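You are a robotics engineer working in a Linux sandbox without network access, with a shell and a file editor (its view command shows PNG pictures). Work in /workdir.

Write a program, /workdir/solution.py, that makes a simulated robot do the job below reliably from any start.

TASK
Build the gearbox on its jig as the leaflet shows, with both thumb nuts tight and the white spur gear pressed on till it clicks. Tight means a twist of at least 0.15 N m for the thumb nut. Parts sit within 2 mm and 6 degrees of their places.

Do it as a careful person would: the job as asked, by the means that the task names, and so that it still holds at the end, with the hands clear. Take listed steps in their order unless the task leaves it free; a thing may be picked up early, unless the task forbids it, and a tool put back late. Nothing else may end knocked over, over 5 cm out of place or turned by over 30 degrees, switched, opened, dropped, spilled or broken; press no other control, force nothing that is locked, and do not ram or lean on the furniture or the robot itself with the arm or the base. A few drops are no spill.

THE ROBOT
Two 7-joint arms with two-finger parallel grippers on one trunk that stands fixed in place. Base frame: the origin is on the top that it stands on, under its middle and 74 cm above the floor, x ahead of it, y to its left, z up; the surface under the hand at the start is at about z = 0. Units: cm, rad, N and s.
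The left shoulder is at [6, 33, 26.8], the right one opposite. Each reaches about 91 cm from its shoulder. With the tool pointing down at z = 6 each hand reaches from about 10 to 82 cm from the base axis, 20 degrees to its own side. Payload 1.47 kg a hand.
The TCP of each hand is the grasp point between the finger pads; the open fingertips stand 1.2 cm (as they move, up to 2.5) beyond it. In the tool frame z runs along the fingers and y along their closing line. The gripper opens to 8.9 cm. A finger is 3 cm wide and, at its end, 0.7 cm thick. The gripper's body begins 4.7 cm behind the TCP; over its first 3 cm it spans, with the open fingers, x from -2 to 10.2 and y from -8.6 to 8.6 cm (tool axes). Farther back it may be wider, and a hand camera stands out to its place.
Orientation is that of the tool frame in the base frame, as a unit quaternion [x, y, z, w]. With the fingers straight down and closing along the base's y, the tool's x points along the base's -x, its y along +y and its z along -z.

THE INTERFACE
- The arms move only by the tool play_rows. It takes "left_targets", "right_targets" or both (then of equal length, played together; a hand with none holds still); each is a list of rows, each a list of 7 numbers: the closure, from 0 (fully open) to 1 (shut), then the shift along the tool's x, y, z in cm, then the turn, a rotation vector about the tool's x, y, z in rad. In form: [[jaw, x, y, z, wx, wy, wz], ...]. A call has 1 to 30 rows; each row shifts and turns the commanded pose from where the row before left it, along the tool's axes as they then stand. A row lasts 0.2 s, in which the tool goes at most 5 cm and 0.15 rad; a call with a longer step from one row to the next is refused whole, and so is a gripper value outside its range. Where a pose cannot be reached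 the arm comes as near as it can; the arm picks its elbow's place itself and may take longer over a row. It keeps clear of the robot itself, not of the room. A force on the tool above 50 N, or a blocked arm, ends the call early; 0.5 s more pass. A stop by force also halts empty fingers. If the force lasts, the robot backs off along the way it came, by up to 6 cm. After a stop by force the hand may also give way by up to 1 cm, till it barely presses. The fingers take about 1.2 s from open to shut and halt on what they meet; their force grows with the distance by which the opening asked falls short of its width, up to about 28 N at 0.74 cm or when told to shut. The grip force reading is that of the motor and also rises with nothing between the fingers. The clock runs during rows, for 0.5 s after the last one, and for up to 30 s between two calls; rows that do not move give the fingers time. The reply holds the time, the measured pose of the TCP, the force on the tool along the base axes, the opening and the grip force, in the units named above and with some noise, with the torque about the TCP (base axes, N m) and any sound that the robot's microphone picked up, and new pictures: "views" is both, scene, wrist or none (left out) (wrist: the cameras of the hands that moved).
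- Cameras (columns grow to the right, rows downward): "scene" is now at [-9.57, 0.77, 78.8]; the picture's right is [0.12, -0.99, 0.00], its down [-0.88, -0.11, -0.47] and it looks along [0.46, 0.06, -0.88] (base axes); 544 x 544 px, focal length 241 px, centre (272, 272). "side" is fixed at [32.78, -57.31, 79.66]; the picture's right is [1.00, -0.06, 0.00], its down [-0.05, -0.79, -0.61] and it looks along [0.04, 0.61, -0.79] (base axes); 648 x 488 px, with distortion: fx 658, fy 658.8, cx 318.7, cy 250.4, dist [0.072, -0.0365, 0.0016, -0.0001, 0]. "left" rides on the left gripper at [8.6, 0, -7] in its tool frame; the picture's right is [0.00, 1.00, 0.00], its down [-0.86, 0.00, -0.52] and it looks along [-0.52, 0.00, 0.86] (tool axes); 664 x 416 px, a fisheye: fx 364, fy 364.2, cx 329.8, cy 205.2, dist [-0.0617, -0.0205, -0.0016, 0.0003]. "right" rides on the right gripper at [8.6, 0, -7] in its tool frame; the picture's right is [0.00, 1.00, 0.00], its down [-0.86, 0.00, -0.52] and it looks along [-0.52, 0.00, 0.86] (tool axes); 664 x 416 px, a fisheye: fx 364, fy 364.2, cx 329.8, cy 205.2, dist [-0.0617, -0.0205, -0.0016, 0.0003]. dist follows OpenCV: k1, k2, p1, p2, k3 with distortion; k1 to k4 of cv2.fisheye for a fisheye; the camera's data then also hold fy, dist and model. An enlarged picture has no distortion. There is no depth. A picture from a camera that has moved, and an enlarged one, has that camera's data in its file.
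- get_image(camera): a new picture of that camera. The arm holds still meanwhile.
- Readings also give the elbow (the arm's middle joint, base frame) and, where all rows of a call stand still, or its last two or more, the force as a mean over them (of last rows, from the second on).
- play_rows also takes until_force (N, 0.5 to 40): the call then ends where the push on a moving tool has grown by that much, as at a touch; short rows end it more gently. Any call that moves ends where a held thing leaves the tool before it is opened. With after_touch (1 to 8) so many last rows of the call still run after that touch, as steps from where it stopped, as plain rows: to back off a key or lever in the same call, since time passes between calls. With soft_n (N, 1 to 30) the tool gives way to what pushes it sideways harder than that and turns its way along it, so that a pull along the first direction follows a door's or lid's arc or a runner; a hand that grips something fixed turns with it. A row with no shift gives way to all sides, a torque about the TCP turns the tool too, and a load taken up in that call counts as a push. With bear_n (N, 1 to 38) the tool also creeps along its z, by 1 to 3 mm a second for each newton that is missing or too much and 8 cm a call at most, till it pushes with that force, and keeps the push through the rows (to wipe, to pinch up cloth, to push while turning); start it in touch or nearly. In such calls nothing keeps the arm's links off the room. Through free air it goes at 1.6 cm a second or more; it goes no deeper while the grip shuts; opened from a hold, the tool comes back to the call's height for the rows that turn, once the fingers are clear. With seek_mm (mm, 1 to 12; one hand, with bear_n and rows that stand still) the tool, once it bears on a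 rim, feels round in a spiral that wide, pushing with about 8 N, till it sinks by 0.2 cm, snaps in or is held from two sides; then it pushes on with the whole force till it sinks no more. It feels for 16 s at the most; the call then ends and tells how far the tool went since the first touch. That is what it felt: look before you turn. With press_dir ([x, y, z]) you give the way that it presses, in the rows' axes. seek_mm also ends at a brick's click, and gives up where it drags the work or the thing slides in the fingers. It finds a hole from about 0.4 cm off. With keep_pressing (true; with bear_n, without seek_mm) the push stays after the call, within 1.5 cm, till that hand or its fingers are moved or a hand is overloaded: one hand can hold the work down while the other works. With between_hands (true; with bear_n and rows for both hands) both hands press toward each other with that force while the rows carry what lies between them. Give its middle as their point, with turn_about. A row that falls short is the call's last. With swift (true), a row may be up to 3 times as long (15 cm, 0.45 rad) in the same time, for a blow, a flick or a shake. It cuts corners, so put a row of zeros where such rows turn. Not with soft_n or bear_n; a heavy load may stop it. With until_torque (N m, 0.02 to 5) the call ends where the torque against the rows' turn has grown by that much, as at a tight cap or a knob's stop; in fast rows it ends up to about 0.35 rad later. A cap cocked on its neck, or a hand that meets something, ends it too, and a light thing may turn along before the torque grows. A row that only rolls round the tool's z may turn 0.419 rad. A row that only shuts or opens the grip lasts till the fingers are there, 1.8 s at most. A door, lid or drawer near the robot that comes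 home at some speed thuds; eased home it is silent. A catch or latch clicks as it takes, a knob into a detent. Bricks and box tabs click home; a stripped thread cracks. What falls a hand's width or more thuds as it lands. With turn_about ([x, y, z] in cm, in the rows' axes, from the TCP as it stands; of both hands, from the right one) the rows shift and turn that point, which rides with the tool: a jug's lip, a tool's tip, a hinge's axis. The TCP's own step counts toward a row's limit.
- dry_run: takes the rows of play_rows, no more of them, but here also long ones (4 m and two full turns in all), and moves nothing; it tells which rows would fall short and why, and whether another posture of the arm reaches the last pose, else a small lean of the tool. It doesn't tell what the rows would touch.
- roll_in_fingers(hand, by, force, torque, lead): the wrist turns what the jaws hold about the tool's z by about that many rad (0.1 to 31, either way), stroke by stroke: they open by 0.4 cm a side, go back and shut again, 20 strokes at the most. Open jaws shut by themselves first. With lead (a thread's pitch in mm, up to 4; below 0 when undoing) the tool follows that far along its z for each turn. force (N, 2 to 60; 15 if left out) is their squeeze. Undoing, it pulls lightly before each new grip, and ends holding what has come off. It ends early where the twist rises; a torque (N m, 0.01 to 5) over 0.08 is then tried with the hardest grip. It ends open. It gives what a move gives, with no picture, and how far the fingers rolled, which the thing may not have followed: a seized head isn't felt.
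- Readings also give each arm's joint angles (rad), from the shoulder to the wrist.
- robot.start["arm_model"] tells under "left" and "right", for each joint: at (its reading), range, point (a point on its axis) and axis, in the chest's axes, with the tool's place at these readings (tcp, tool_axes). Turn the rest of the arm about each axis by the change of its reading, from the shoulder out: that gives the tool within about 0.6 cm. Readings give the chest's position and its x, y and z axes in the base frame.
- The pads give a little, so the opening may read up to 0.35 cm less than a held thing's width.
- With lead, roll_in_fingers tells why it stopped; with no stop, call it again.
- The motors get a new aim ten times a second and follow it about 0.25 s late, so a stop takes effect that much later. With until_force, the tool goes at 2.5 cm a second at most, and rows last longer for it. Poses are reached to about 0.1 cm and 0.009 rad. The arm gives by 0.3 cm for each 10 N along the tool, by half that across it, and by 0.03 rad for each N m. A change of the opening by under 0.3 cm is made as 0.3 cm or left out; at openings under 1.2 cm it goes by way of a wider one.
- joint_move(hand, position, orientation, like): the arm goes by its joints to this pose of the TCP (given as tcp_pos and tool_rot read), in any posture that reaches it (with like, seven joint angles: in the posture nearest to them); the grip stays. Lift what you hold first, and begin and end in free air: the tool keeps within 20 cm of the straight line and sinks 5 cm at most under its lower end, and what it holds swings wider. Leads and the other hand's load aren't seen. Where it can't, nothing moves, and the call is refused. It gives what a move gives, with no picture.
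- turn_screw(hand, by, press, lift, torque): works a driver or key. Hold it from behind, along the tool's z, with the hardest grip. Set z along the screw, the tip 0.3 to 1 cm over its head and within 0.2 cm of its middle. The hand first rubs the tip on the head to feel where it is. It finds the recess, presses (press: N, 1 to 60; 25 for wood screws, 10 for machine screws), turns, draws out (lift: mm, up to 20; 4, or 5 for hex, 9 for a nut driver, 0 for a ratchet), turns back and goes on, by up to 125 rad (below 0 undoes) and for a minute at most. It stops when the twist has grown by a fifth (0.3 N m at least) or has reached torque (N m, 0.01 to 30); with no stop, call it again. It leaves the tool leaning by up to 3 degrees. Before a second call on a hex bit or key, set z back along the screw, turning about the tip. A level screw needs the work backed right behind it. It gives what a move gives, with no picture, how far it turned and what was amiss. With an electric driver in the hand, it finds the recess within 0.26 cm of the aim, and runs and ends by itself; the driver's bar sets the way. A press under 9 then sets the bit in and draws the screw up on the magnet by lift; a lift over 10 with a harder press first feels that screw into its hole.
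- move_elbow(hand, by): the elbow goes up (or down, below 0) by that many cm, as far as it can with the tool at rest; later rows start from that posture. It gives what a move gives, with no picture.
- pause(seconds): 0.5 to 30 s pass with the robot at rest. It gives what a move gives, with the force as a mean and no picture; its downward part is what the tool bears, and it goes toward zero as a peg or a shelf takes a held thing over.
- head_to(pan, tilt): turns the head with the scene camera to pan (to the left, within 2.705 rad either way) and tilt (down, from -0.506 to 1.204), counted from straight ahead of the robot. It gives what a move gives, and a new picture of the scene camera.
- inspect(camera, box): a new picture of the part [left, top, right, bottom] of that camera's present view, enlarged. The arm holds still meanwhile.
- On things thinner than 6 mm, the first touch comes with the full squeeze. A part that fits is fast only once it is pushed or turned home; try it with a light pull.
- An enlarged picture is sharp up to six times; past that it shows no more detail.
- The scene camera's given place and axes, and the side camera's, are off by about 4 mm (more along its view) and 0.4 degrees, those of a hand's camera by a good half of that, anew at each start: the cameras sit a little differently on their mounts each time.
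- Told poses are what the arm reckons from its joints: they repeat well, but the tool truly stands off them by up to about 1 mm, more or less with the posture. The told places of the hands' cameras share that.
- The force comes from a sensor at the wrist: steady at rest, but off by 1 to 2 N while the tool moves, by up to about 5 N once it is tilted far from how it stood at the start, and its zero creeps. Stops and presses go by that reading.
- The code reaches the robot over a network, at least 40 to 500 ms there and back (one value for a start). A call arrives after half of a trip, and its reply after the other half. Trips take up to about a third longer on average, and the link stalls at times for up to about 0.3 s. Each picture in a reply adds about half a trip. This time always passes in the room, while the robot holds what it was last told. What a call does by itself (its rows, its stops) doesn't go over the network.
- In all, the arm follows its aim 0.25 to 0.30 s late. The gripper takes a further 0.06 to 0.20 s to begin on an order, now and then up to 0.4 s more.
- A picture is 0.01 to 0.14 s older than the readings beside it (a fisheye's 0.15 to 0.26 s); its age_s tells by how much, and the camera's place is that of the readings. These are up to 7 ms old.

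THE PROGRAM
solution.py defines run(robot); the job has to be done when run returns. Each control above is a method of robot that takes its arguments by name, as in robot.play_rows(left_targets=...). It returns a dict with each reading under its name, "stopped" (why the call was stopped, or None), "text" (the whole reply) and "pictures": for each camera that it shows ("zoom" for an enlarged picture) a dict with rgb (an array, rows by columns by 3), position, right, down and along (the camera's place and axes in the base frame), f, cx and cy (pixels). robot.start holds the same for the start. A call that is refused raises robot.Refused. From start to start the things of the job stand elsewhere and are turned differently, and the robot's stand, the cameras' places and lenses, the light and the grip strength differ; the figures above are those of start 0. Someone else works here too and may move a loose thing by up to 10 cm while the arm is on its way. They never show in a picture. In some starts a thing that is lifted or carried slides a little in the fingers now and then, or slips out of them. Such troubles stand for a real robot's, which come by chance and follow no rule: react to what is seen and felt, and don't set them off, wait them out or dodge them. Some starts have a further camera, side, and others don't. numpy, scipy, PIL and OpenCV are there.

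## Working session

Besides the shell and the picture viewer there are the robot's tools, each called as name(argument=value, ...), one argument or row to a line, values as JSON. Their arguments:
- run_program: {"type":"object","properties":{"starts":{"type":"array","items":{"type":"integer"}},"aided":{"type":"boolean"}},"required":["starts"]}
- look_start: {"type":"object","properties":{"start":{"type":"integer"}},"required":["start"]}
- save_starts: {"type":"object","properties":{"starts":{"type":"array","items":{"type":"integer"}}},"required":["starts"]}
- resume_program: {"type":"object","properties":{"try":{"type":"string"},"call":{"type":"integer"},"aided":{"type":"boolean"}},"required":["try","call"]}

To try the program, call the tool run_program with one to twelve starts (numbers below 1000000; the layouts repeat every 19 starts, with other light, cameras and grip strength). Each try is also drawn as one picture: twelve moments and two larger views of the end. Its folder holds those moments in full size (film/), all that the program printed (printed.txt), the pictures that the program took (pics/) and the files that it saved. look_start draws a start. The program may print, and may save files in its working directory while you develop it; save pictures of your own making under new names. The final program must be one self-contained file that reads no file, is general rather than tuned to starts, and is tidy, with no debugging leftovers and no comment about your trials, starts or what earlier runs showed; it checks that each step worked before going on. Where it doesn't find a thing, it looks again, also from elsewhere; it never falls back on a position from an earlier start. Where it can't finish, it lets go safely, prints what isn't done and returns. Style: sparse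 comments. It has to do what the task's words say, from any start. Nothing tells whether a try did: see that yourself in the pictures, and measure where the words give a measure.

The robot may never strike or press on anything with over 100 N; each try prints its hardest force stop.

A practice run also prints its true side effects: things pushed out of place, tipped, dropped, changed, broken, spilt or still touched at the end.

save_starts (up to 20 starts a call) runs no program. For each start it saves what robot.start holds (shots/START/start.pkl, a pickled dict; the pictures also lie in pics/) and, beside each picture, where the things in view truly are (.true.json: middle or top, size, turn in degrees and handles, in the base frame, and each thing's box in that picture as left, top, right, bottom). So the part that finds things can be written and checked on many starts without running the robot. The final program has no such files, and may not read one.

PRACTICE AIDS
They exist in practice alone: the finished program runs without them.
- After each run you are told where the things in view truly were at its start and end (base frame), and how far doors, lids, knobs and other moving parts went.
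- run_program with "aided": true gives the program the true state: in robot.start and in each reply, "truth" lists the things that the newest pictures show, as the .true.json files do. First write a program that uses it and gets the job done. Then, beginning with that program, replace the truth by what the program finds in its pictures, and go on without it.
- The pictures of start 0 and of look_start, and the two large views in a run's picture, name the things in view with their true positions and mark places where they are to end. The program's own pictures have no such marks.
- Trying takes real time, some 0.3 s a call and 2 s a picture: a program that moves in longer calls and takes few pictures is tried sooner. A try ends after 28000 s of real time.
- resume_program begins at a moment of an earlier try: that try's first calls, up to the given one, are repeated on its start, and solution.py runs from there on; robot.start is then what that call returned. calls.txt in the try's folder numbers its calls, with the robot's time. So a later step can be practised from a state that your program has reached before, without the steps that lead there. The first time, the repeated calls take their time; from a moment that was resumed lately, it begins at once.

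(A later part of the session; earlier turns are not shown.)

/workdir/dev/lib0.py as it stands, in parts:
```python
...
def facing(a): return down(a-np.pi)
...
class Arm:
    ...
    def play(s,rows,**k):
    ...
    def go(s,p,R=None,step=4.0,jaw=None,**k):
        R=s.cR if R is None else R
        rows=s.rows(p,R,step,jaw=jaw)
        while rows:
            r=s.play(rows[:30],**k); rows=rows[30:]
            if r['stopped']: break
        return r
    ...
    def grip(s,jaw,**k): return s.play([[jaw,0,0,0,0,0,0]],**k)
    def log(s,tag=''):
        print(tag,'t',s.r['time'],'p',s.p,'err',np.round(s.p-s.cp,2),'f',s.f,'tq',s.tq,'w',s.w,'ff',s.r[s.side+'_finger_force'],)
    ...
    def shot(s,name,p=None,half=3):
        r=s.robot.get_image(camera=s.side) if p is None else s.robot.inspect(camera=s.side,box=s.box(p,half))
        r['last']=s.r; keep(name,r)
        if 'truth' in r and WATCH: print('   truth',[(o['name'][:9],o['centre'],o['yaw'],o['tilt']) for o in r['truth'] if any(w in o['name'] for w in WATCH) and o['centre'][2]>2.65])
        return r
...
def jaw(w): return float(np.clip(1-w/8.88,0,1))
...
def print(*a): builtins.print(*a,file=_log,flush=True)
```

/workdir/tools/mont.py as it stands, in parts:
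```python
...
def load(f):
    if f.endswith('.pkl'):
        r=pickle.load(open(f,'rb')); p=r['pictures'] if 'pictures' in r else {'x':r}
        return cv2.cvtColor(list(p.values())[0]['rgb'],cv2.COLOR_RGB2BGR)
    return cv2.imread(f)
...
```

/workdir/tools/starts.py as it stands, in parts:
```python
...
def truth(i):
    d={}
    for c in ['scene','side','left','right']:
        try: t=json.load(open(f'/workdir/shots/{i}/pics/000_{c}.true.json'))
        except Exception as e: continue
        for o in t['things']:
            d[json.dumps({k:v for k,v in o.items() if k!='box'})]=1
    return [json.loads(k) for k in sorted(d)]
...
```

View /workdir/view/a.png

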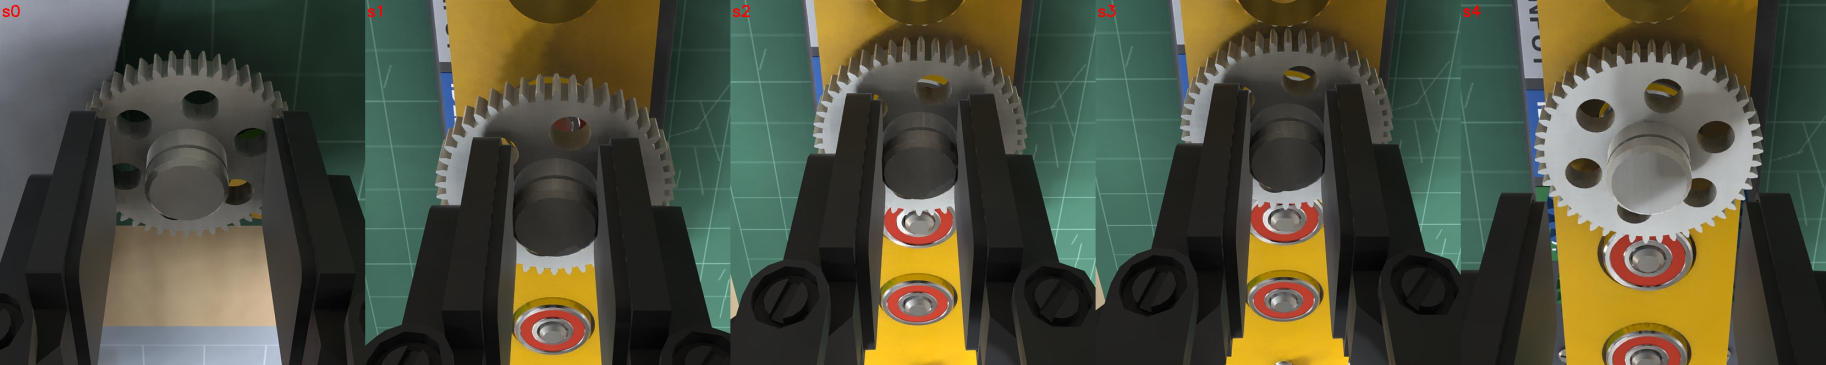

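```bash
cd /workdir && ls -la . dev tools runs view | head -120 && cat dev/lib0.py
```

```text
.:
total 44
drwxr-xr-x  9 agent agent 4096 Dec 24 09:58 .
drwxr-xr-x 22 root  root  4096 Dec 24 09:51 ..
drwxr-xr-x  2 agent agent 4096 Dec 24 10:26 dev
drwxr-xr-x  2 agent agent 4096 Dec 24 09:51 pics
drwxr-xr-x 11 agent agent 4096 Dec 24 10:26 runs
drwxr-xr-x 21 agent agent 4096 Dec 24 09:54 shots
-rw-r--r--  1 agent agent 6391 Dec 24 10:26 solution.py
drwxr-xr-x  3 agent agent 4096 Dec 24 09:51 start0
drwxr-xr-x  2 agent agent 4096 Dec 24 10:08 tools
drwxr-xr-x  2 agent agent 4096 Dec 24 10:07 view

dev:
total 48
drwxr-xr-x 2 agent agent 4096 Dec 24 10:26 .
drwxr-xr-x 9 agent agent 4096 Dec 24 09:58 ..
-rw-r--r-- 1 agent agent 1394 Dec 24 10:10 dims.py
-rw-r--r-- 1 agent agent 1331 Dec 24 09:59 e1.py
-rw-r--r-- 1 agent agent 1319 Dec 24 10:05 e2.py
-rw-r--r-- 1 agent agent 1184 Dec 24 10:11 e3.py
-rw-r--r-- 1 agent agent  931 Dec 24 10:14 e4.py
-rw-r--r-- 1 agent agent 1454 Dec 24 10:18 e5.py
-rw-r--r-- 1 agent agent 1060 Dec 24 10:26 e6.py
-rw-r--r-- 1 agent agent 5331 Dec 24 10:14 lib0.py
-rw-r--r-- 1 agent agent 2994 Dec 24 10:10 vis0.py

runs:
total 44
drwxr-xr-x 11 agent agent 4096 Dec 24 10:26 .
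drwxr-xr-x  9 agent agent 4096 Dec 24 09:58 ..
drwxr-xr-x  4 agent agent 4096 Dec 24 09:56 002_start0
drwxr-xr-x  4 agent agent 4096 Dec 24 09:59 003_start0
drwxr-xr-x  4 agent agent 4096 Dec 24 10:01 004_start0
drwxr-xr-x  4 agent agent 4096 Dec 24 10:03 005_start0
drwxr-xr-x  4 agent agent 4096 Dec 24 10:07 006_start0
drwxr-xr-x  4 agent agent 4096 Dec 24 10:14 007_start0
drwxr-xr-x  4 agent agent 4096 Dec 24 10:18 008_start0
drwxr-xr-x  4 agent agent 4096 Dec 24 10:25 009_start0
drwxr-xr-x  4 agent agent 4096 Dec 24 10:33 010_start0

tools:
total 24
drwxr-xr-x 2 agent agent 4096 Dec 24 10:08 .
drwxr-xr-x 9 agent agent 4096 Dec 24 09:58 ..
-rw-r--r-- 1 agent agent  695 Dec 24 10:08 geo.py
-rw-r--r-- 1 agent agent  966 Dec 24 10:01 mont.py
-rw-r--r-- 1 agent agent  431 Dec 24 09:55 starts.py
-rw-r--r-- 1 agent agent 1094 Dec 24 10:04 top.py

view:
total 14636
drwxr-xr-x 2 agent agent    4096 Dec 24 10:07 .
drwxr-xr-x 9 agent agent    4096 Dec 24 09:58 ..
-rw-r--r-- 1 agent agent  825296 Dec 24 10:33 a.png
-rw-r--r-- 1 agent agent 1602277 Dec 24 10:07 b.png
-rw-r--r-- 1 agent agent 1698657 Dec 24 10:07 c.png
-rw-r--r-- 1 agent agent 1662684 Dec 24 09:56 leaf.png
-rw-r--r-- 1 agent agent 2624211 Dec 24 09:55 scenes0.png
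-rw-r--r-- 1 agent agent 2692028 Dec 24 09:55 scenes1.png
-rw-r--r-- 1 agent agent 3060855 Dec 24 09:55 scenes2.png
-rw-r--r-- 1 agent agent  798317 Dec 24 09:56 work.png
import numpy as np, time, pickle
np.set_printoptions(suppress=True,linewidth=200)
from scipy.spatial.transform import Rotation as Rot
DOWN=np.diag([-1.,1,-1])
def rot(v): return Rot.from_rotvec(v).as_matrix()
def Rz(a): return rot([0,0,a])
def down(yaw): return Rz(yaw)@DOWN
def facing(a): return down(a-np.pi)
class Kin:
    def __init__(s,start,side):
        m=start['arm_model'][side]; s.at=np.array(m['at']); s.rng=np.array(m['range'])
        s.pt=np.array(m['point'])+start['chest position']; s.ax=np.array(m['axis']); s.ax/=np.linalg.norm(s.ax,axis=1)[:,None]
        s.tcp=np.array(m['tcp'])+start['chest position']; s.R0=Rot.from_matrix(np.array(m['tool_axes']).T).as_matrix()
    def fk(s,q):
        R=np.eye(3);t=np.zeros(3);P=[];A=[]
        for i in range(7):
            P.append(R@s.pt[i]+t);A.append(R@s.ax[i])
            Ri=rot(s.ax[i]*(q[i]-s.at[i])); t=t+R@(s.pt[i]-Ri@s.pt[i]); R=R@Ri
        return R@s.tcp+t,R@s.R0,np.array(P),np.array(A)
    def ik(s,p,R,q0,lock=2):
        q=np.array(q0,float)
        for it in range(60):
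            pp,RR,P,A=s.fk(q); e=np.r_[(p-pp)/30,Rot.from_matrix(R@RR.T).as_rotvec()]
            if np.abs(e).max()<1e-4: return q
            J=np.vstack([np.cross(A,pp-P).T/30,A.T]); J[:,lock]=0
            dq=J.T@np.linalg.solve(J@J.T+1e-4*np.eye(6),e); q+=dq*min(1,0.5/np.abs(dq).max())
            q[6]=(q[6]+np.pi)%(2*np.pi)-np.pi
        return None
class Arm:
    def __init__(s, robot, side):
        s.robot, s.side = robot, side; s.k=Kin(robot.start,side)
        s.jaw=0; s.read(robot.start); s.cp, s.cR = s.p.copy(), s.R.copy()
    def read(s, r):
        s.r=r; s.p=np.array(r[s.side+'_tcp_pos']); s.R=Rot.from_quat(r[s.side+'_tool_rot']).as_matrix()
        s.q=np.array(r[s.side+'_joint angles']); s.f=np.array(r[s.side+'_contact_force']); s.w=r[s.side+'_grip_width']
        s.tq=np.array(r[s.side+'_ft_torque'])
    def rows(s,p,R,step=4.0,turn=0.14,jaw=None):
        jaw=s.jaw if jaw is None else jaw
        w=Rot.from_matrix(s.cR.T@R).as_rotvec(); d=np.asarray(p)-s.cp
        n=max(1,int(np.ceil(max(np.linalg.norm(d)/step,np.linalg.norm(w)/turn))))
        out=[];Rc=s.cR.copy(); dR=Rot.from_rotvec(w/n).as_matrix()
        for i in range(n):
            out.append([jaw,*map(float,Rc.T@d/n),*map(float,w/n)]); Rc=Rc@dR
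        return out
    def play(s,rows,**k):
        r=s.robot.play_rows(**{s.side+'_targets':rows},**k); s.read(r)
        for row in rows:
            s.cp=s.cp+s.cR@np.array(row[1:4]); s.cR=s.cR@Rot.from_rotvec(row[4:]).as_matrix(); s.jaw=row[0]
        if r['stopped'] or 'out of reach' in r['text'] or 'bear_n' in k or 'soft_n' in k:
            
            if 'lies on the row' in r['text']: s.cp=s.p.copy()
            else: s.cp,s.cR=s.p.copy(),s.R.copy()
        if extra(r): print('  >>',[e.replace('the force on the tool changed by as much as was asked; the commanded pose now lies on the row\'s line, as far along as the tool got','force') for e in extra(r)])
        return r
    def go(s,p,R=None,step=4.0,jaw=None,**k):
        R=s.cR if R is None else R
        rows=s.rows(p,R,step,jaw=jaw)
        while rows:
            r=s.play(rows[:30],**k); rows=rows[30:]
            if r['stopped']: break
        return r
    def jump(s,p,R,q3=0):
        p=np.array(p,float); d=p-s.k.pt[0]; az=np.arctan2(d[1],d[0])
        q0=np.array([az if s.side=='right' else 0.77-az,0,q3,2.0,0,1.2,0])
        best=None
        for a1 in np.linspace(-3,3,25):
            q0[0]=a1; pp=s.k.fk(q0)[0]
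            if best is None or np.linalg.norm(pp-p)<best[0]: best=(np.linalg.norm(pp-p),a1)
        q0[0]=best[1]; q=s.k.ik(p,R,q0)
        t=time.time()
        r=s.robot.joint_move(hand=s.side,position=[float(v) for v in p],orientation=[float(v) for v in Rot.from_matrix(R).as_quat()],like=[float(v) for v in q])
        s.read(r); s.cp,s.cR=p.copy(),R.copy(); 
        if extra(r): print('  >>',extra(r))
        return r
    def grip(s,jaw,**k): return s.play([[jaw,0,0,0,0,0,0]],**k)
    def log(s,tag=''):
        print(tag,'t',s.r['time'],'p',s.p,'err',np.round(s.p-s.cp,2),'f',s.f,'tq',s.tq,'w',s.w,'ff',s.r[s.side+'_finger_force'],)
    def box(s,p,half):
        C=s.p+s.R@np.array([8.6,0,-7]); M=s.R@np.array([[0,1,0],[-.856,0,-.517],[-.517,0,.856]]).T
        v=M.T@(np.array(p)-C); th=np.arctan2(np.hypot(v[0],v[1]),v[2]); td=th*(1-.0617*th**2-.0205*th**4)
        u=364*td*v[:2]/np.hypot(v[0],v[1])+[329.8,205.2]; h=364*half/np.linalg.norm(v)
        return [int(max(0,u[0]-h)),int(max(0,u[1]-h)),int(min(664,u[0]+h)),int(min(416,u[1]+h))]
    def shot(s,name,p=None,half=3):
        r=s.robot.get_image(camera=s.side) if p is None else s.robot.inspect(camera=s.side,box=s.box(p,half))
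        r['last']=s.r; keep(name,r)
        if 'truth' in r and WATCH: print('   truth',[(o['name'][:9],o['centre'],o['yaw'],o['tilt']) for o in r['truth'] if any(w in o['name'] for w in WATCH) and o['centre'][2]>2.65])
        return r
def keep(name,r):
    pickle.dump(r,open(name+'.pkl','wb'))
def extra(r):
    return [l for l in r['text'].split('\n') if not l.startswith(('time','left_','right_','chest','head pan')) and 'joints allow' not in l]

WATCH=['bearing','gear','plate','nut']
def jaw(w): return float(np.clip(1-w/8.88,0,1))
_log=open('log.txt','w')
import builtins
def print(*a): builtins.print(*a,file=_log,flush=True)
```

```bash
cd /workdir && cat dev/vis0.py && cat dev/e6.py && cat dev/e5.py && cat tools/geo.py tools/starts.py tools/mont.py
```

```text
import cv2
class View:
    def __init__(s,pic):
        s.C0=np.array(pic['position'],float); s.M0=Rot.from_matrix(np.array([pic['right'],pic['down'],pic['along']])).as_matrix()
        s.f=pic['f']; s.c=np.array([pic['cx'],pic['cy']])-0.5; s.rgb=pic['rgb']; s.img=np.sqrt(s.rgb.astype(np.float32)+4); s.b={}
        s.fix(np.zeros(6))
    def fix(s,e): s.C=s.C0+s.M0.T@e[:3]; s.M=rot(e[3:])@s.M0
    def proj(s,P):
        d=(P-s.C)@s.M.T; return s.f*d[...,:2]/d[...,2:]+s.c
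    def blur(s,k):
        if k not in s.b: s.b[k]=cv2.GaussianBlur(s.img,(0,0),k)
        return s.b[k]
    def edges(s,uv,n,reach):
        k=max(0.8,reach/6); st=max(0.5,reach/12); d=np.arange(-reach-2*st,reach+2.1*st,st); t=n[:,::-1]*[1,-1]
        pr=0
        for o in (-1.5,0,1.5):
            q=(uv[:,None]+o*t[:,None]+d[None,:,None]*n[:,None]).astype(np.float32)
            pr=pr+cv2.remap(s.blur(k),q[...,0],q[...,1],cv2.INTER_CUBIC,borderMode=cv2.BORDER_REPLICATE)/3
        g=np.linalg.norm(pr[:,2:]-pr[:,:-2],axis=2)/(2*st)*k*2.5; d=d[1:-1]
        pk=(g[:,1:-1]>=g[:,2:])&(g[:,1:-1]>g[:,:-2])
        sc=pk*np.sqrt(g[:,1:-1])*np.exp(-0.5*(d[1:-1]/(0.7*reach))**2); j=sc.argmax(1)+1; i=np.arange(len(uv))
        a,b,c=g[i,j-1],g[i,j],g[i,j+1]; off=d[j]+st*np.clip(0.5*(a-c)/np.minimum(a-2*b+c,-1e-6),-1,1)
        h,w=s.rgb.shape[:2]; ins=(uv[:,0]>3)&(uv[:,0]<w-4)&(uv[:,1]>3)&(uv[:,1]<h-4)
        return off,b*(sc.max(1)>0)*ins
def circle(r,z,n=48,c=(0,0)):
    a=np.arange(n)*2*np.pi/n; return np.c_[c[0]+r*np.cos(a),c[1]+r*np.sin(a),a*0+z,-np.sin(a),np.cos(a),a*0]
def seg(a,b,n):
    a,b=np.array(a,float),np.array(b,float); t=(np.arange(n)+.5)/n; return np.c_[a+t[:,None]*(b-a),np.tile((b-a)/np.linalg.norm(b-a),(n,1))]
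def fit(views,build,x,sig,reaches=(16,10,6,4,3,2),thr=0.25):
    x=np.array(x,float); x0=x.copy(); sig=np.array(sig,float); free=np.nonzero(sig)[0]
    def uvs(x):
        E=build(x); return E,[v.proj(e[:,:3]) for v,e in zip(views,E)]
    for reach in reaches:
        E,U=uvs(x); N=[];T=[];W=[]
        for v,e,u in zip(views,E,U):
            t=v.proj(e[:,:3]+1e-3*e[:,3:])-u; n=t[:,::-1]*[1,-1]/np.linalg.norm(t,axis=1)[:,None]
            off,g=v.edges(u,n,reach); N.append(n);T.append(u+off[:,None]*n);W.append(np.minimum(1,g/(2*thr))*(g>thr))
        N,T,W=np.vstack(N),np.vstack(T),np.hstack(W)
        res=lambda x:((np.vstack(uvs(x)[1])-T)*N).sum(1)
        r=res(x); J=np.array([(res(x+1e-4*np.eye(len(x))[k])-r)/1e-4 for k in free]).T; d=np.zeros(len(free))
        for it in range(6):
            w=W/(1+((r+J@d)/(reach*0.3))**2)**2
            d=np.linalg.solve(J.T@(J*w[:,None])+np.diag(sig[free]**-2.),-J.T@(w*r)-(x-x0)[free]/sig[free]**2)
        x[free]+=d
    r=res(x); return x,r,W
def place(E,p,R): return np.c_[E[:,:3]@R.T+p,E[:,3:]@R.T]
def draw(v,E,col=(255,0,255)):
    im=v.rgb[...,::-1].copy()
    for u in v.proj(E[:,:3]):
        if np.abs(u).max()<5000: cv2.circle(im,tuple(np.round(u*8).astype(int).tolist()),7,col,-1,cv2.LINE_AA,3)
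    return im
J=np.array([29.5,5.98]); pi=np.pi
WATCH=['spur','nut']
def run(robot):
    a=Arm(robot,'right'); a.jaw=jaw(a.w); t0=time.time()
    a.grip(1); a.log('grip')
    for lim in (0.1,0.2,0.3):
        R0=a.R.copy()
        a.play([[1,0,0,0,0,0,0.02]]*15,until_torque=lim); a.log('tq'); print(Rot.from_matrix(R0.T@a.R).as_rotvec())
        a.read(robot.pause(seconds=0.5)); a.log('tq')
    a.grip(jaw(3.2)); a.cp,a.cR=a.p.copy(),a.R.copy(); a.go(a.p+[0,0,5]); a.shot('n',[29.5,13.6,7],3)
    R=facing(pi/2); b=(39.1,-19.0); t=J+[0,3.6]
    a.jump([*b,13],R); a.go([*b,4.45]); a.shot('s0',[*b,2],3.5); a.grip(1); a.log('grip'); a.go([*b,13]); a.go([*t,13]); a.go([*t,11.3]); a.shot('s1',[*t,8],3.5)
    a.go([*t,9.0],step=0.1,until_force=3); a.log('down'); a.shot('s2',[*t,8],3.5)
    for i in range(8):
        a.play([[1,0,0,0.05,0,0,0]]*3); a.log('push'); 
        if a.f[2]>25: break
    a.shot('s3',[*t,8],3.5)
    a.go(a.p+[0,0,.5],step=0.1,until_force=a.f[2]+4); a.log('pull')
    a.grip(jaw(3.2)); a.go([*t,13]); a.shot('s4',[*t,8],3.5); print(time.time()-t0)
J=np.array([29.5,5.98]); pi=np.pi
WATCH=['plate']
def run(robot):
    a=Arm(robot,'right'); a.jaw=jaw(a.w)
    R=facing(pi/2); b=(44.8,1.7)
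    a.go([*b,13],facing(np.radians(74)),jaw=jaw(5.6)); a.go([*b,5]); a.go([*b,2.6]); a.log('at'); a.shot('p0',[*b,1],7)
    a.grip(1); a.log('grip'); a.go([*b,13]); a.log('up'); a.go([*J,13],R); a.go([*J,11]); a.shot('p1',[*J,8],7)
    a.go([*J,7.6],step=0.1,until_force=3); a.log('down'); a.shot('p2',[*J,6],7)
    a.grip(jaw(5.6)); a.go([*J,13]); a.shot('p3',[*J,6],7)
    WATCH[:]=['bearing']
    for k,b in enumerate([(19.7,23.7),(24.4,24.9),(29.1,26.0)]):
        a.go([*b,13],R,jaw=jaw(3.2)); a.go([*b,4.12]); a.grip(1); a.go([*b,13])
        t=J+[0,3.6*(k-1)]
        a.go([*t,13]); a.go([*t,11]); a.log('over'); a.shot(f'b{k}b',[*t,7.7],3)
        a.go([*t,8.5],step=0.1,until_force=3); a.log('down')
        a.grip(jaw(3.2)); a.go([*t,13]); a.shot(f'b{k}d',[*t,6.5],3)
    WATCH[:]=['nut','spur']
    b=(44.9,17.2); t=J+[0,7.6]
    a.go([*b,13],R); a.go([*b,2.8]); a.grip(1); a.log('grip'); a.go([*b,13]); a.go([*t,13]); a.go([*t,11]); a.shot('n0',[*t,8],3)
    a.go([*t,8.5],step=0.1,until_force=3); a.log('down'); a.shot('n1',[*t,8],3)
    for i in range(4):
        r=robot.roll_in_fingers(hand='right',by=25,force=15,torque=0.2,lead=1.0); a.read(r); print(extra(r), r['stopped']); a.log('roll'); print(a.q); a.shot(f'n{2+i}',[*t,7],3)
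        if 'twist' in r['text'] and 'no ' not in r['text']: break
import sys; sys.path.insert(0,'/workdir/tools')
import pickle,numpy as np,cv2
from mont import mont
np.set_printoptions(suppress=True,linewidth=200,precision=3)
def pic(f):
    r=pickle.load(open(f,'rb')); return list(r['pictures'].values())[0]
def proj(c,P):
    d=P-c['position']; x=d@c['right']; y=d@c['down']; z=d@c['along']
    return np.stack([c['f']*x/z+c['cx'],c['f']*y/z+c['cy']],-1)
def ray(c,u,v): return c['along']+c['right']*(u-c['cx'])/c['f']+c['down']*(v-c['cy'])/c['f']
def onz(c,u,v,z):
    d=ray(c,u,v); return c['position']+d*(z-c['position'][2])/d[2]
def zat(c,u,v,xy):
    d=ray(c,u,v); t=(np.array(xy)-c['position'][:2])@d[:2]/(d[:2]@d[:2]); return c['position'][2]+t*d[2]
import json,glob,pickle
def truth(i):
    d={}
    for c in ['scene','side','left','right']:
        try: t=json.load(open(f'/workdir/shots/{i}/pics/000_{c}.true.json'))
        except Exception as e: continue
        for o in t['things']:
            d[json.dumps({k:v for k,v in o.items() if k!='box'})]=1
    return [json.loads(k) for k in sorted(d)]
def start(i): return pickle.load(open(f'/workdir/shots/{i}/start.pkl','rb'))
import sys,pickle,cv2,numpy as np
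def load(f):
    if f.endswith('.pkl'):
        r=pickle.load(open(f,'rb')); p=r['pictures'] if 'pictures' in r else {'x':r}
        return cv2.cvtColor(list(p.values())[0]['rgb'],cv2.COLOR_RGB2BGR)
    return cv2.imread(f)
def mont(ims,cols,names=None,scale=1):
    h=max(i.shape[0] for i in ims); w=max(i.shape[1] for i in ims)
    out=np.zeros((h*((len(ims)+cols-1)//cols),w*cols,3),np.uint8)
    for k,im in enumerate(ims):
        y,x=k//cols*h,k%cols*w; out[y:y+im.shape[0],x:x+im.shape[1]]=im
        if names: cv2.putText(out,str(names[k]),(x+3,y+int(16/scale)),0,0.5/scale,(0,0,255),max(1,int(1.5/scale)))
    return cv2.resize(out,None,fx=scale,fy=scale,interpolation=cv2.INTER_AREA) if scale!=1 else out
if __name__=='__main__':
    out,cols,scale=sys.argv[1],int(sys.argv[2]),float(sys.argv[3]); fs=sys.argv[4:]
    cv2.imwrite(out,mont([load(f) for f in fs],cols,[f.split('/')[-1].rsplit('.',1)[0] for f in fs],scale))
```

View /workdir/view/leaf.png

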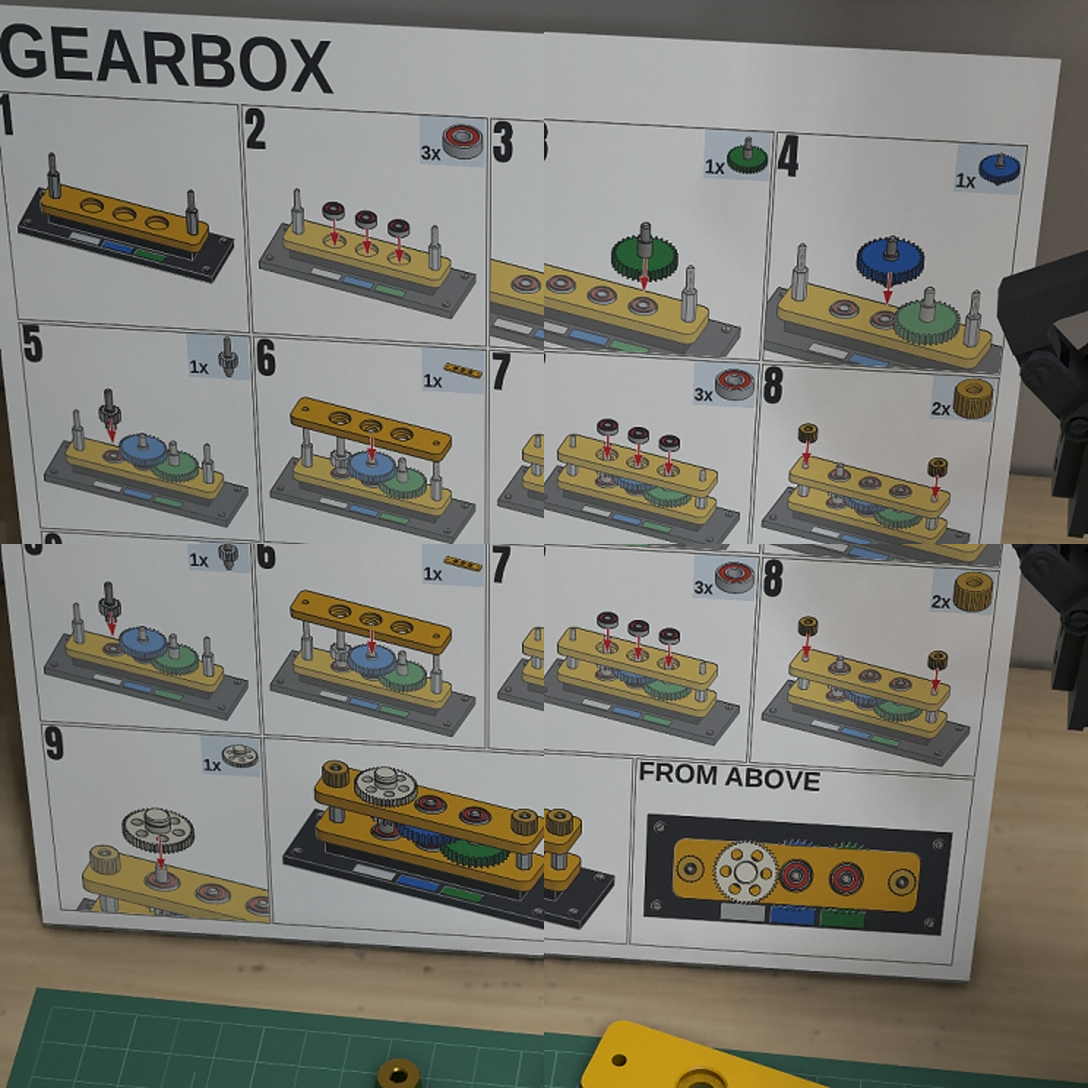

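```bash
cd /workdir && cat runs/010_start0/log.txt; tail -30 runs/010_start0/calls.txt | cut -c1-200; python3 tools/mont.py view/a.png 3 0.7 runs/010_start0/s*.pkl; python3 -c "
import sys; sys.path.insert(0,'tools')
from starts import *
for o in truth(0): print(o)
"
```

```text
grip t 380.1 p [29.51 13.6   9.22] err [ 0.   -0.01  0.  ] f [-0.1 -0.6  0.2] tq [ 0.1  -0.03  0.01] w 1.95 ff 27.8
  >> ['stopped in row 2 (right hand): the torque grew by the amount asked; the commanded pose is now the measured one']
tq t 381.1 p [29.51 13.61  9.21] err [0. 0. 0.] f [0.2 0.  0.5] tq [ 0.07  0.   -0.09] w 1.95 ff 27.4
[0.         0.000004   0.00185063]
tq t 382.3 p [29.51 13.61  9.21] err [0. 0. 0.] f [0.2 0.1 0.4] tq [ 0.08  0.   -0.03] w 1.95 ff 27.9
  >> ['stopped in row 3 (right hand): the torque grew by the amount asked; the commanded pose is now the measured one']
tq t 383.4 p [29.51 13.61  9.21] err [0. 0. 0.] f [-0.5 -0.4  0.8] tq [ 0.03 -0.03 -0.06] w 1.95 ff 27.5
[-0.00001999  0.000008    0.01522419]
tq t 384.6 p [29.51 13.61  9.21] err [0. 0. 0.] f [0.  0.8 0.4] tq [ 0.01 -0.05 -0.01] w 1.95 ff 27.4
tq t 389.1 p [29.5 13.6  9.2] err [-0.01 -0.01 -0.01] f [-0.1 -0.3  0.4] tq [0.08 0.02 0.09] w 1.95 ff 28.3
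[-0.0014897  -0.00241724  0.29630909]
tq t 390.2 p [29.5 13.6  9.2] err [-0.01 -0.01 -0.01] f [0.2 0.1 0.3] tq [ 0.16  0.08 -0.02] w 1.95 ff 27.9
   truth [('thumb nut', [29.5, 13.6, 6.9], -56.0, 0)]
   truth [('thumb nut', [29.5, 13.6, 6.9], -56.0, 0)]
grip t 398.7 p [ 39.12 -19.     4.45] err [ 0.02  0.   -0.  ] f [-0.4 -0.5  0.2] tq [ 0.07 -0.06  0.01] w 1.68 ff 27.7
   truth [('thumb nut', [29.5, 13.6, 6.9], -56.0, 0), ('spur gear', [29.5, 9.5, 8.8], 19.0, 0)]
  >> ['stopped in row 16 (right hand): force']
down t 407.3 p [29.54  9.6   9.99] err [0. 0. 0.] f [-0.5 -0.3  0.9] tq [ 0.05 -0.05  0.01] w 1.68 ff 28.2
   truth [('thumb nut', [29.5, 13.6, 6.9], -56.0, 0), ('spur gear', [29.5, 9.6, 7.5], 19.0, 0)]
push t 408.9 p [29.55  9.62  9.99] err [0.01 0.02 0.15] f [-0.6 -0.6  2.9] tq [ 0.04 -0.04  0.01] w 1.68 ff 28.0
push t 410.1 p [29.54  9.63  9.98] err [0.   0.03 0.29] f [-0.5 -1.   5.5] tq [ 0.11 -0.08  0.02] w 1.68 ff 28.0
push t 411.4 p [29.57  9.65  9.98] err [0.03 0.05 0.44] f [-1.8 -1.3  8. ] tq [0.   0.03 0.01] w 1.68 ff 28.2
push t 412.7 p [29.54  9.69  9.97] err [0.   0.09 0.58] f [-1.7 -2.8 11.6] tq [-0.04  0.    0.02] w 1.68 ff 27.4
push t 414.0 p [29.53  9.71  9.96] err [-0.01  0.11  0.72] f [-2.3 -4.1 13.7] tq [-0.04  0.01  0.02] w 1.68 ff 27.9
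push t 415.3 p [29.54  9.72  9.95] err [0.   0.12 0.86] f [-3.3 -4.3 17. ] tq [-0.05  0.02  0.01] w 1.68 ff 27.9
push t 416.6 p [29.54  9.73  9.94] err [0.   0.13 1.  ] f [-3.8 -5.3 19.1] tq [-0.07  0.04  0.01] w 1.68 ff 27.7
push t 417.9 p [29.56  9.76  9.89] err [0.02 0.16 1.1 ] f [-4.5 -6.1 20.8] tq [-0.11  0.    0.01] w 1.68 ff 27.7
   truth [('thumb nut', [29.5, 13.6, 6.9], -56.0, 0), ('spur gear', [29.6, 9.7, 7.5], 19.0, 2)]
pull t 422.2 p [29.51  9.71 10.29] err [-0.05 -0.05 -0.1 ] f [-0.3 -0.5  0.1] tq [ 0.06 -0.04  0.02] w 1.68 ff 28.0
   truth [('thumb nut', [29.5, 13.6, 6.9], -56.0, 0), ('spur gear', [29.5, 9.6, 7.5], 18.0, 0)]
101.74826455116272
183 383.4 s play_rows
184 384.6 s pause
185 389.1 s play_rows
186 390.2 s pause
187 391.3 s play_rows
188 392.4 s play_rows
189 392.6 s inspect
190 395.7 s joint_move
191 397.0 s play_rows
192 397.2 s inspect
193 398.7 s play_rows
194 400.0 s play_rows
195 402.3 s play_rows
196 403.2 s play_rows
197 403.4 s inspect
198 407.3 s play_rows
199 407.5 s inspect
200 408.9 s play_rows
201 410.1 s play_rows
202 411.4 s play_rows
203 412.7 s play_rows
204 414.0 s play_rows
205 415.3 s play_rows
206 416.6 s play_rows
207 417.9 s play_rows
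208 418.0 s inspect
209 422.2 s play_rows
210 423.5 s play_rows
211 424.4 s play_rows
212 424.5 s inspect
{'name': 'bearing board', 'centre': [24.9, 22.5, 0.8], 'size': [8.4, 13.4, 1.6], 'yaw': -77.0, 'tilt': 0, 'foot_top_z': [0.0, 1.7]}
{'name': 'gear block', 'centre': [30.8, -17.2, 0.6], 'size': [13.2, 13.2, 1.2], 'yaw': -104.0, 'tilt': 0, 'foot_top_z': [0.0, 1.2]}
{'name': 'gearbox bearing', 'centre': [19.7, 23.8, 1.7], 'size': [2.2, 2.2, 0.7], 'yaw': -77.0, 'tilt': 0, 'foot_top_z': [1.3, 2.0]}
{'name': 'gearbox bearing', 'centre': [20.8, 19.1, 1.7], 'size': [2.2, 2.2, 0.7], 'yaw': -77.0, 'tilt': 0, 'foot_top_z': [1.3, 2.0]}
{'name': 'gearbox bearing', 'centre': [24.4, 24.9, 1.7], 'size': [2.2, 2.2, 0.7], 'yaw': -77.0, 'tilt': 0, 'foot_top_z': [1.3, 2.0]}
{'name': 'gearbox bearing', 'centre': [25.5, 20.2, 1.7], 'size': [2.2, 2.2, 0.7], 'yaw': -77.0, 'tilt': 0, 'foot_top_z': [1.3, 2.0]}
{'name': 'gearbox bearing', 'centre': [29.0, 26.0, 1.7], 'size': [2.2, 2.2, 0.7], 'yaw': -77.0, 'tilt': 0, 'foot_top_z': [1.3, 2.0]}
{'name': 'gearbox bearing', 'centre': [30.2, 21.3, 1.7], 'size': [2.2, 2.2, 0.7], 'yaw': -77.0, 'tilt': 0, 'foot_top_z': [1.3, 2.0]}
{'name': 'gearbox leaflet', 'centre': [62.4, 14.7, 13.3], 'size': [42.0, 19.3, 26.5], 'yaw': -88.0, 'tilt': 0, 'foot_top_z': [0.0, 26.5]}
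{'name': 'idler gear', 'centre': [37.2, -3.7, 2.1], 'size': [5.3, 5.4, 4.2], 'yaw': 74.0, 'tilt': 0, 'foot_top_z': [0.0, 4.2]}
{'name': 'input gear', 'centre': [37.4, 17.9, 2.6], 'size': [2.4, 2.3, 5.2], 'yaw': -68.0, 'tilt': 0, 'foot_top_z': [0.0, 5.2]}
{'name': 'output gear', 'centre': [20.3, 3.3, 2.1], 'size': [5.3, 5.4, 4.2], 'yaw': -2.0, 'tilt': 0, 'foot_top_z': [0.0, 4.2]}
{'name': 'spur gear', 'centre': [39.1, -19.0, 2.0], 'size': [4.7, 4.7, 1.6], 'yaw': 19.0, 'tilt': 0, 'foot_top_z': [1.2, 2.8]}
{'name': 'thumb nut', 'centre': [41.0, -20.5, 0.6], 'size': [2.0, 2.0, 1.2], 'yaw': -2.0, 'tilt': 0, 'foot_top_z': [0.0, 1.2]}
{'name': 'thumb nut', 'centre': [44.9, 17.2, 0.6], 'size': [2.0, 2.0, 1.2], 'yaw': -42.0, 'tilt': 0, 'foot_top_z': [0.0, 1.2]}
{'name': 'top plate', 'centre': [44.8, 1.7, 0.5], 'size': [17.6, 4.4, 0.9], 'yaw': -106.0, 'tilt': 0, 'foot_top_z': [0.0, 0.9]}
```

View /workdir/view/a.png

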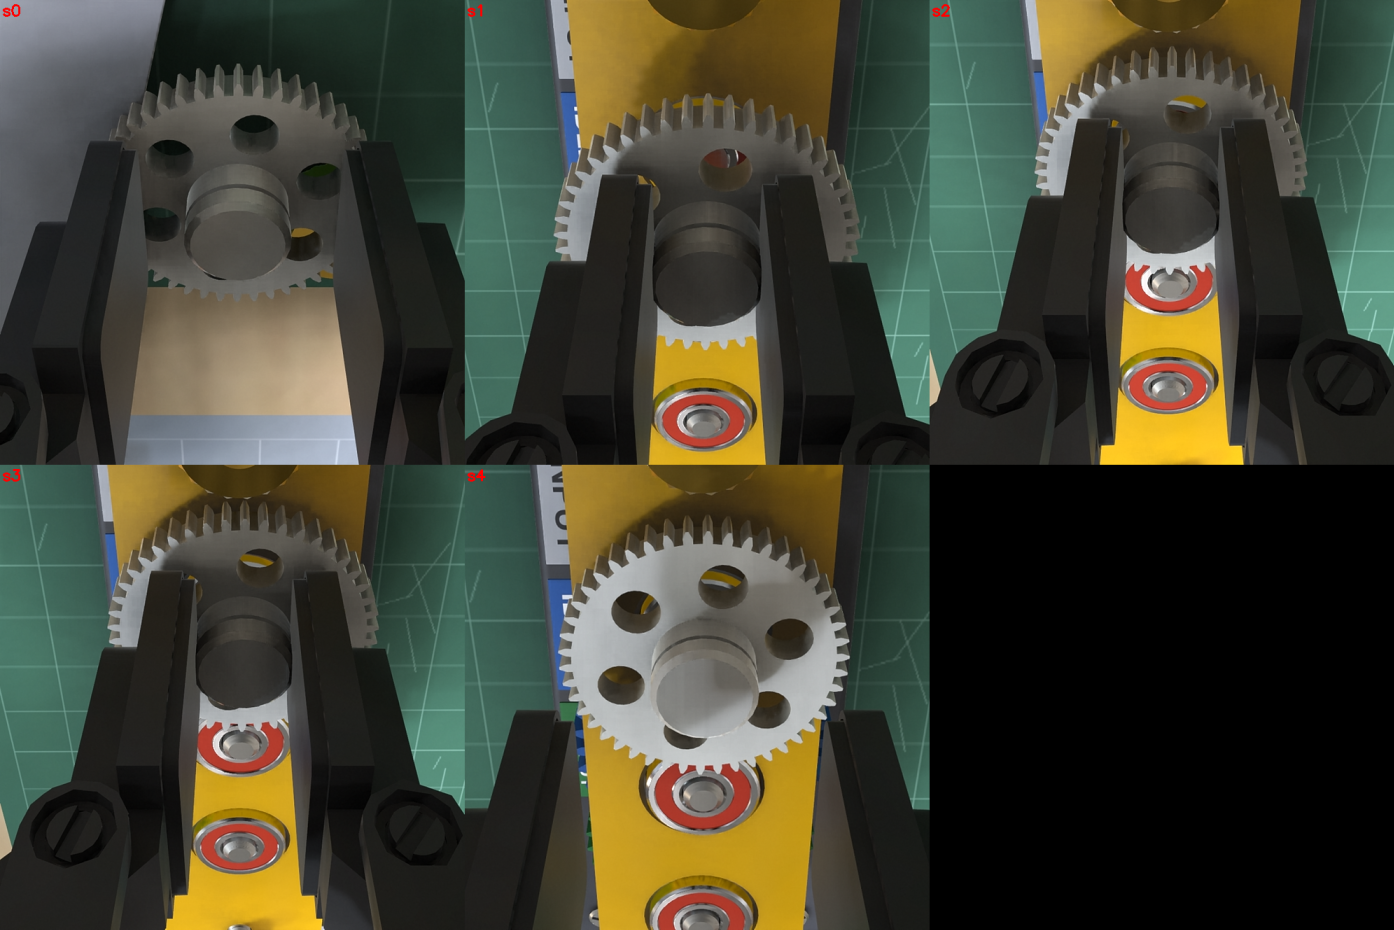

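```bash
cd /workdir && cat > dev/e7.py <<'EOF'
J=np.array([29.5,5.98]); pi=np.pi
WATCH=['spur','input']
def run(robot):
    a=Arm(robot,'right'); a.jaw=jaw(a.w); t0=time.time()
    t=J+[0,3.6]; R=facing(pi/2)
    a.go([*t,10.0],R); a.grip(1); a.log('grip')
    for n in (12,20,26,32,38):
        r=a.play([[1,0,0,0,0,0,0]]*12,bear_n=n,soft_n=2); a.log('bear %d'%n); print(r['text']); a.shot('b%d'%n,[*t,8],3.5)
        a.cp,a.cR=a.p.copy(),a.R.copy()
    a.go(a.p+[0,0,1.0],step=0.1,until_force=10); a.log('pull')
    a.go(a.p+[0,0,1.0],step=0.1,until_force=6); a.log('pull')
    a.shot('s3',[*t,8],3.5)
    a.grip(jaw(3.2)); a.go([*t,13]); a.shot('s4',[*t,8],3.5); print(time.time()-t0)
EOF
cat dev/lib0.py dev/e7.py > solution.py; ls runs/010_start0; cat runs/010_start0/printed.txt | head; python3 -c "
import json;d=json.load(open('shots/0/pics/000_scene.true.json'));print([k for k in d]); print({k:v for k,v in d.items() if k!='things'})"
```

```text
calls.txt
film
film.png
log.txt
n.pkl
pics
printed.txt
s0.pkl
s1.pkl
s2.pkl
s3.pkl
s4.pkl
solution.py
['time_s', 'things']
{'time_s': 0.0}
```

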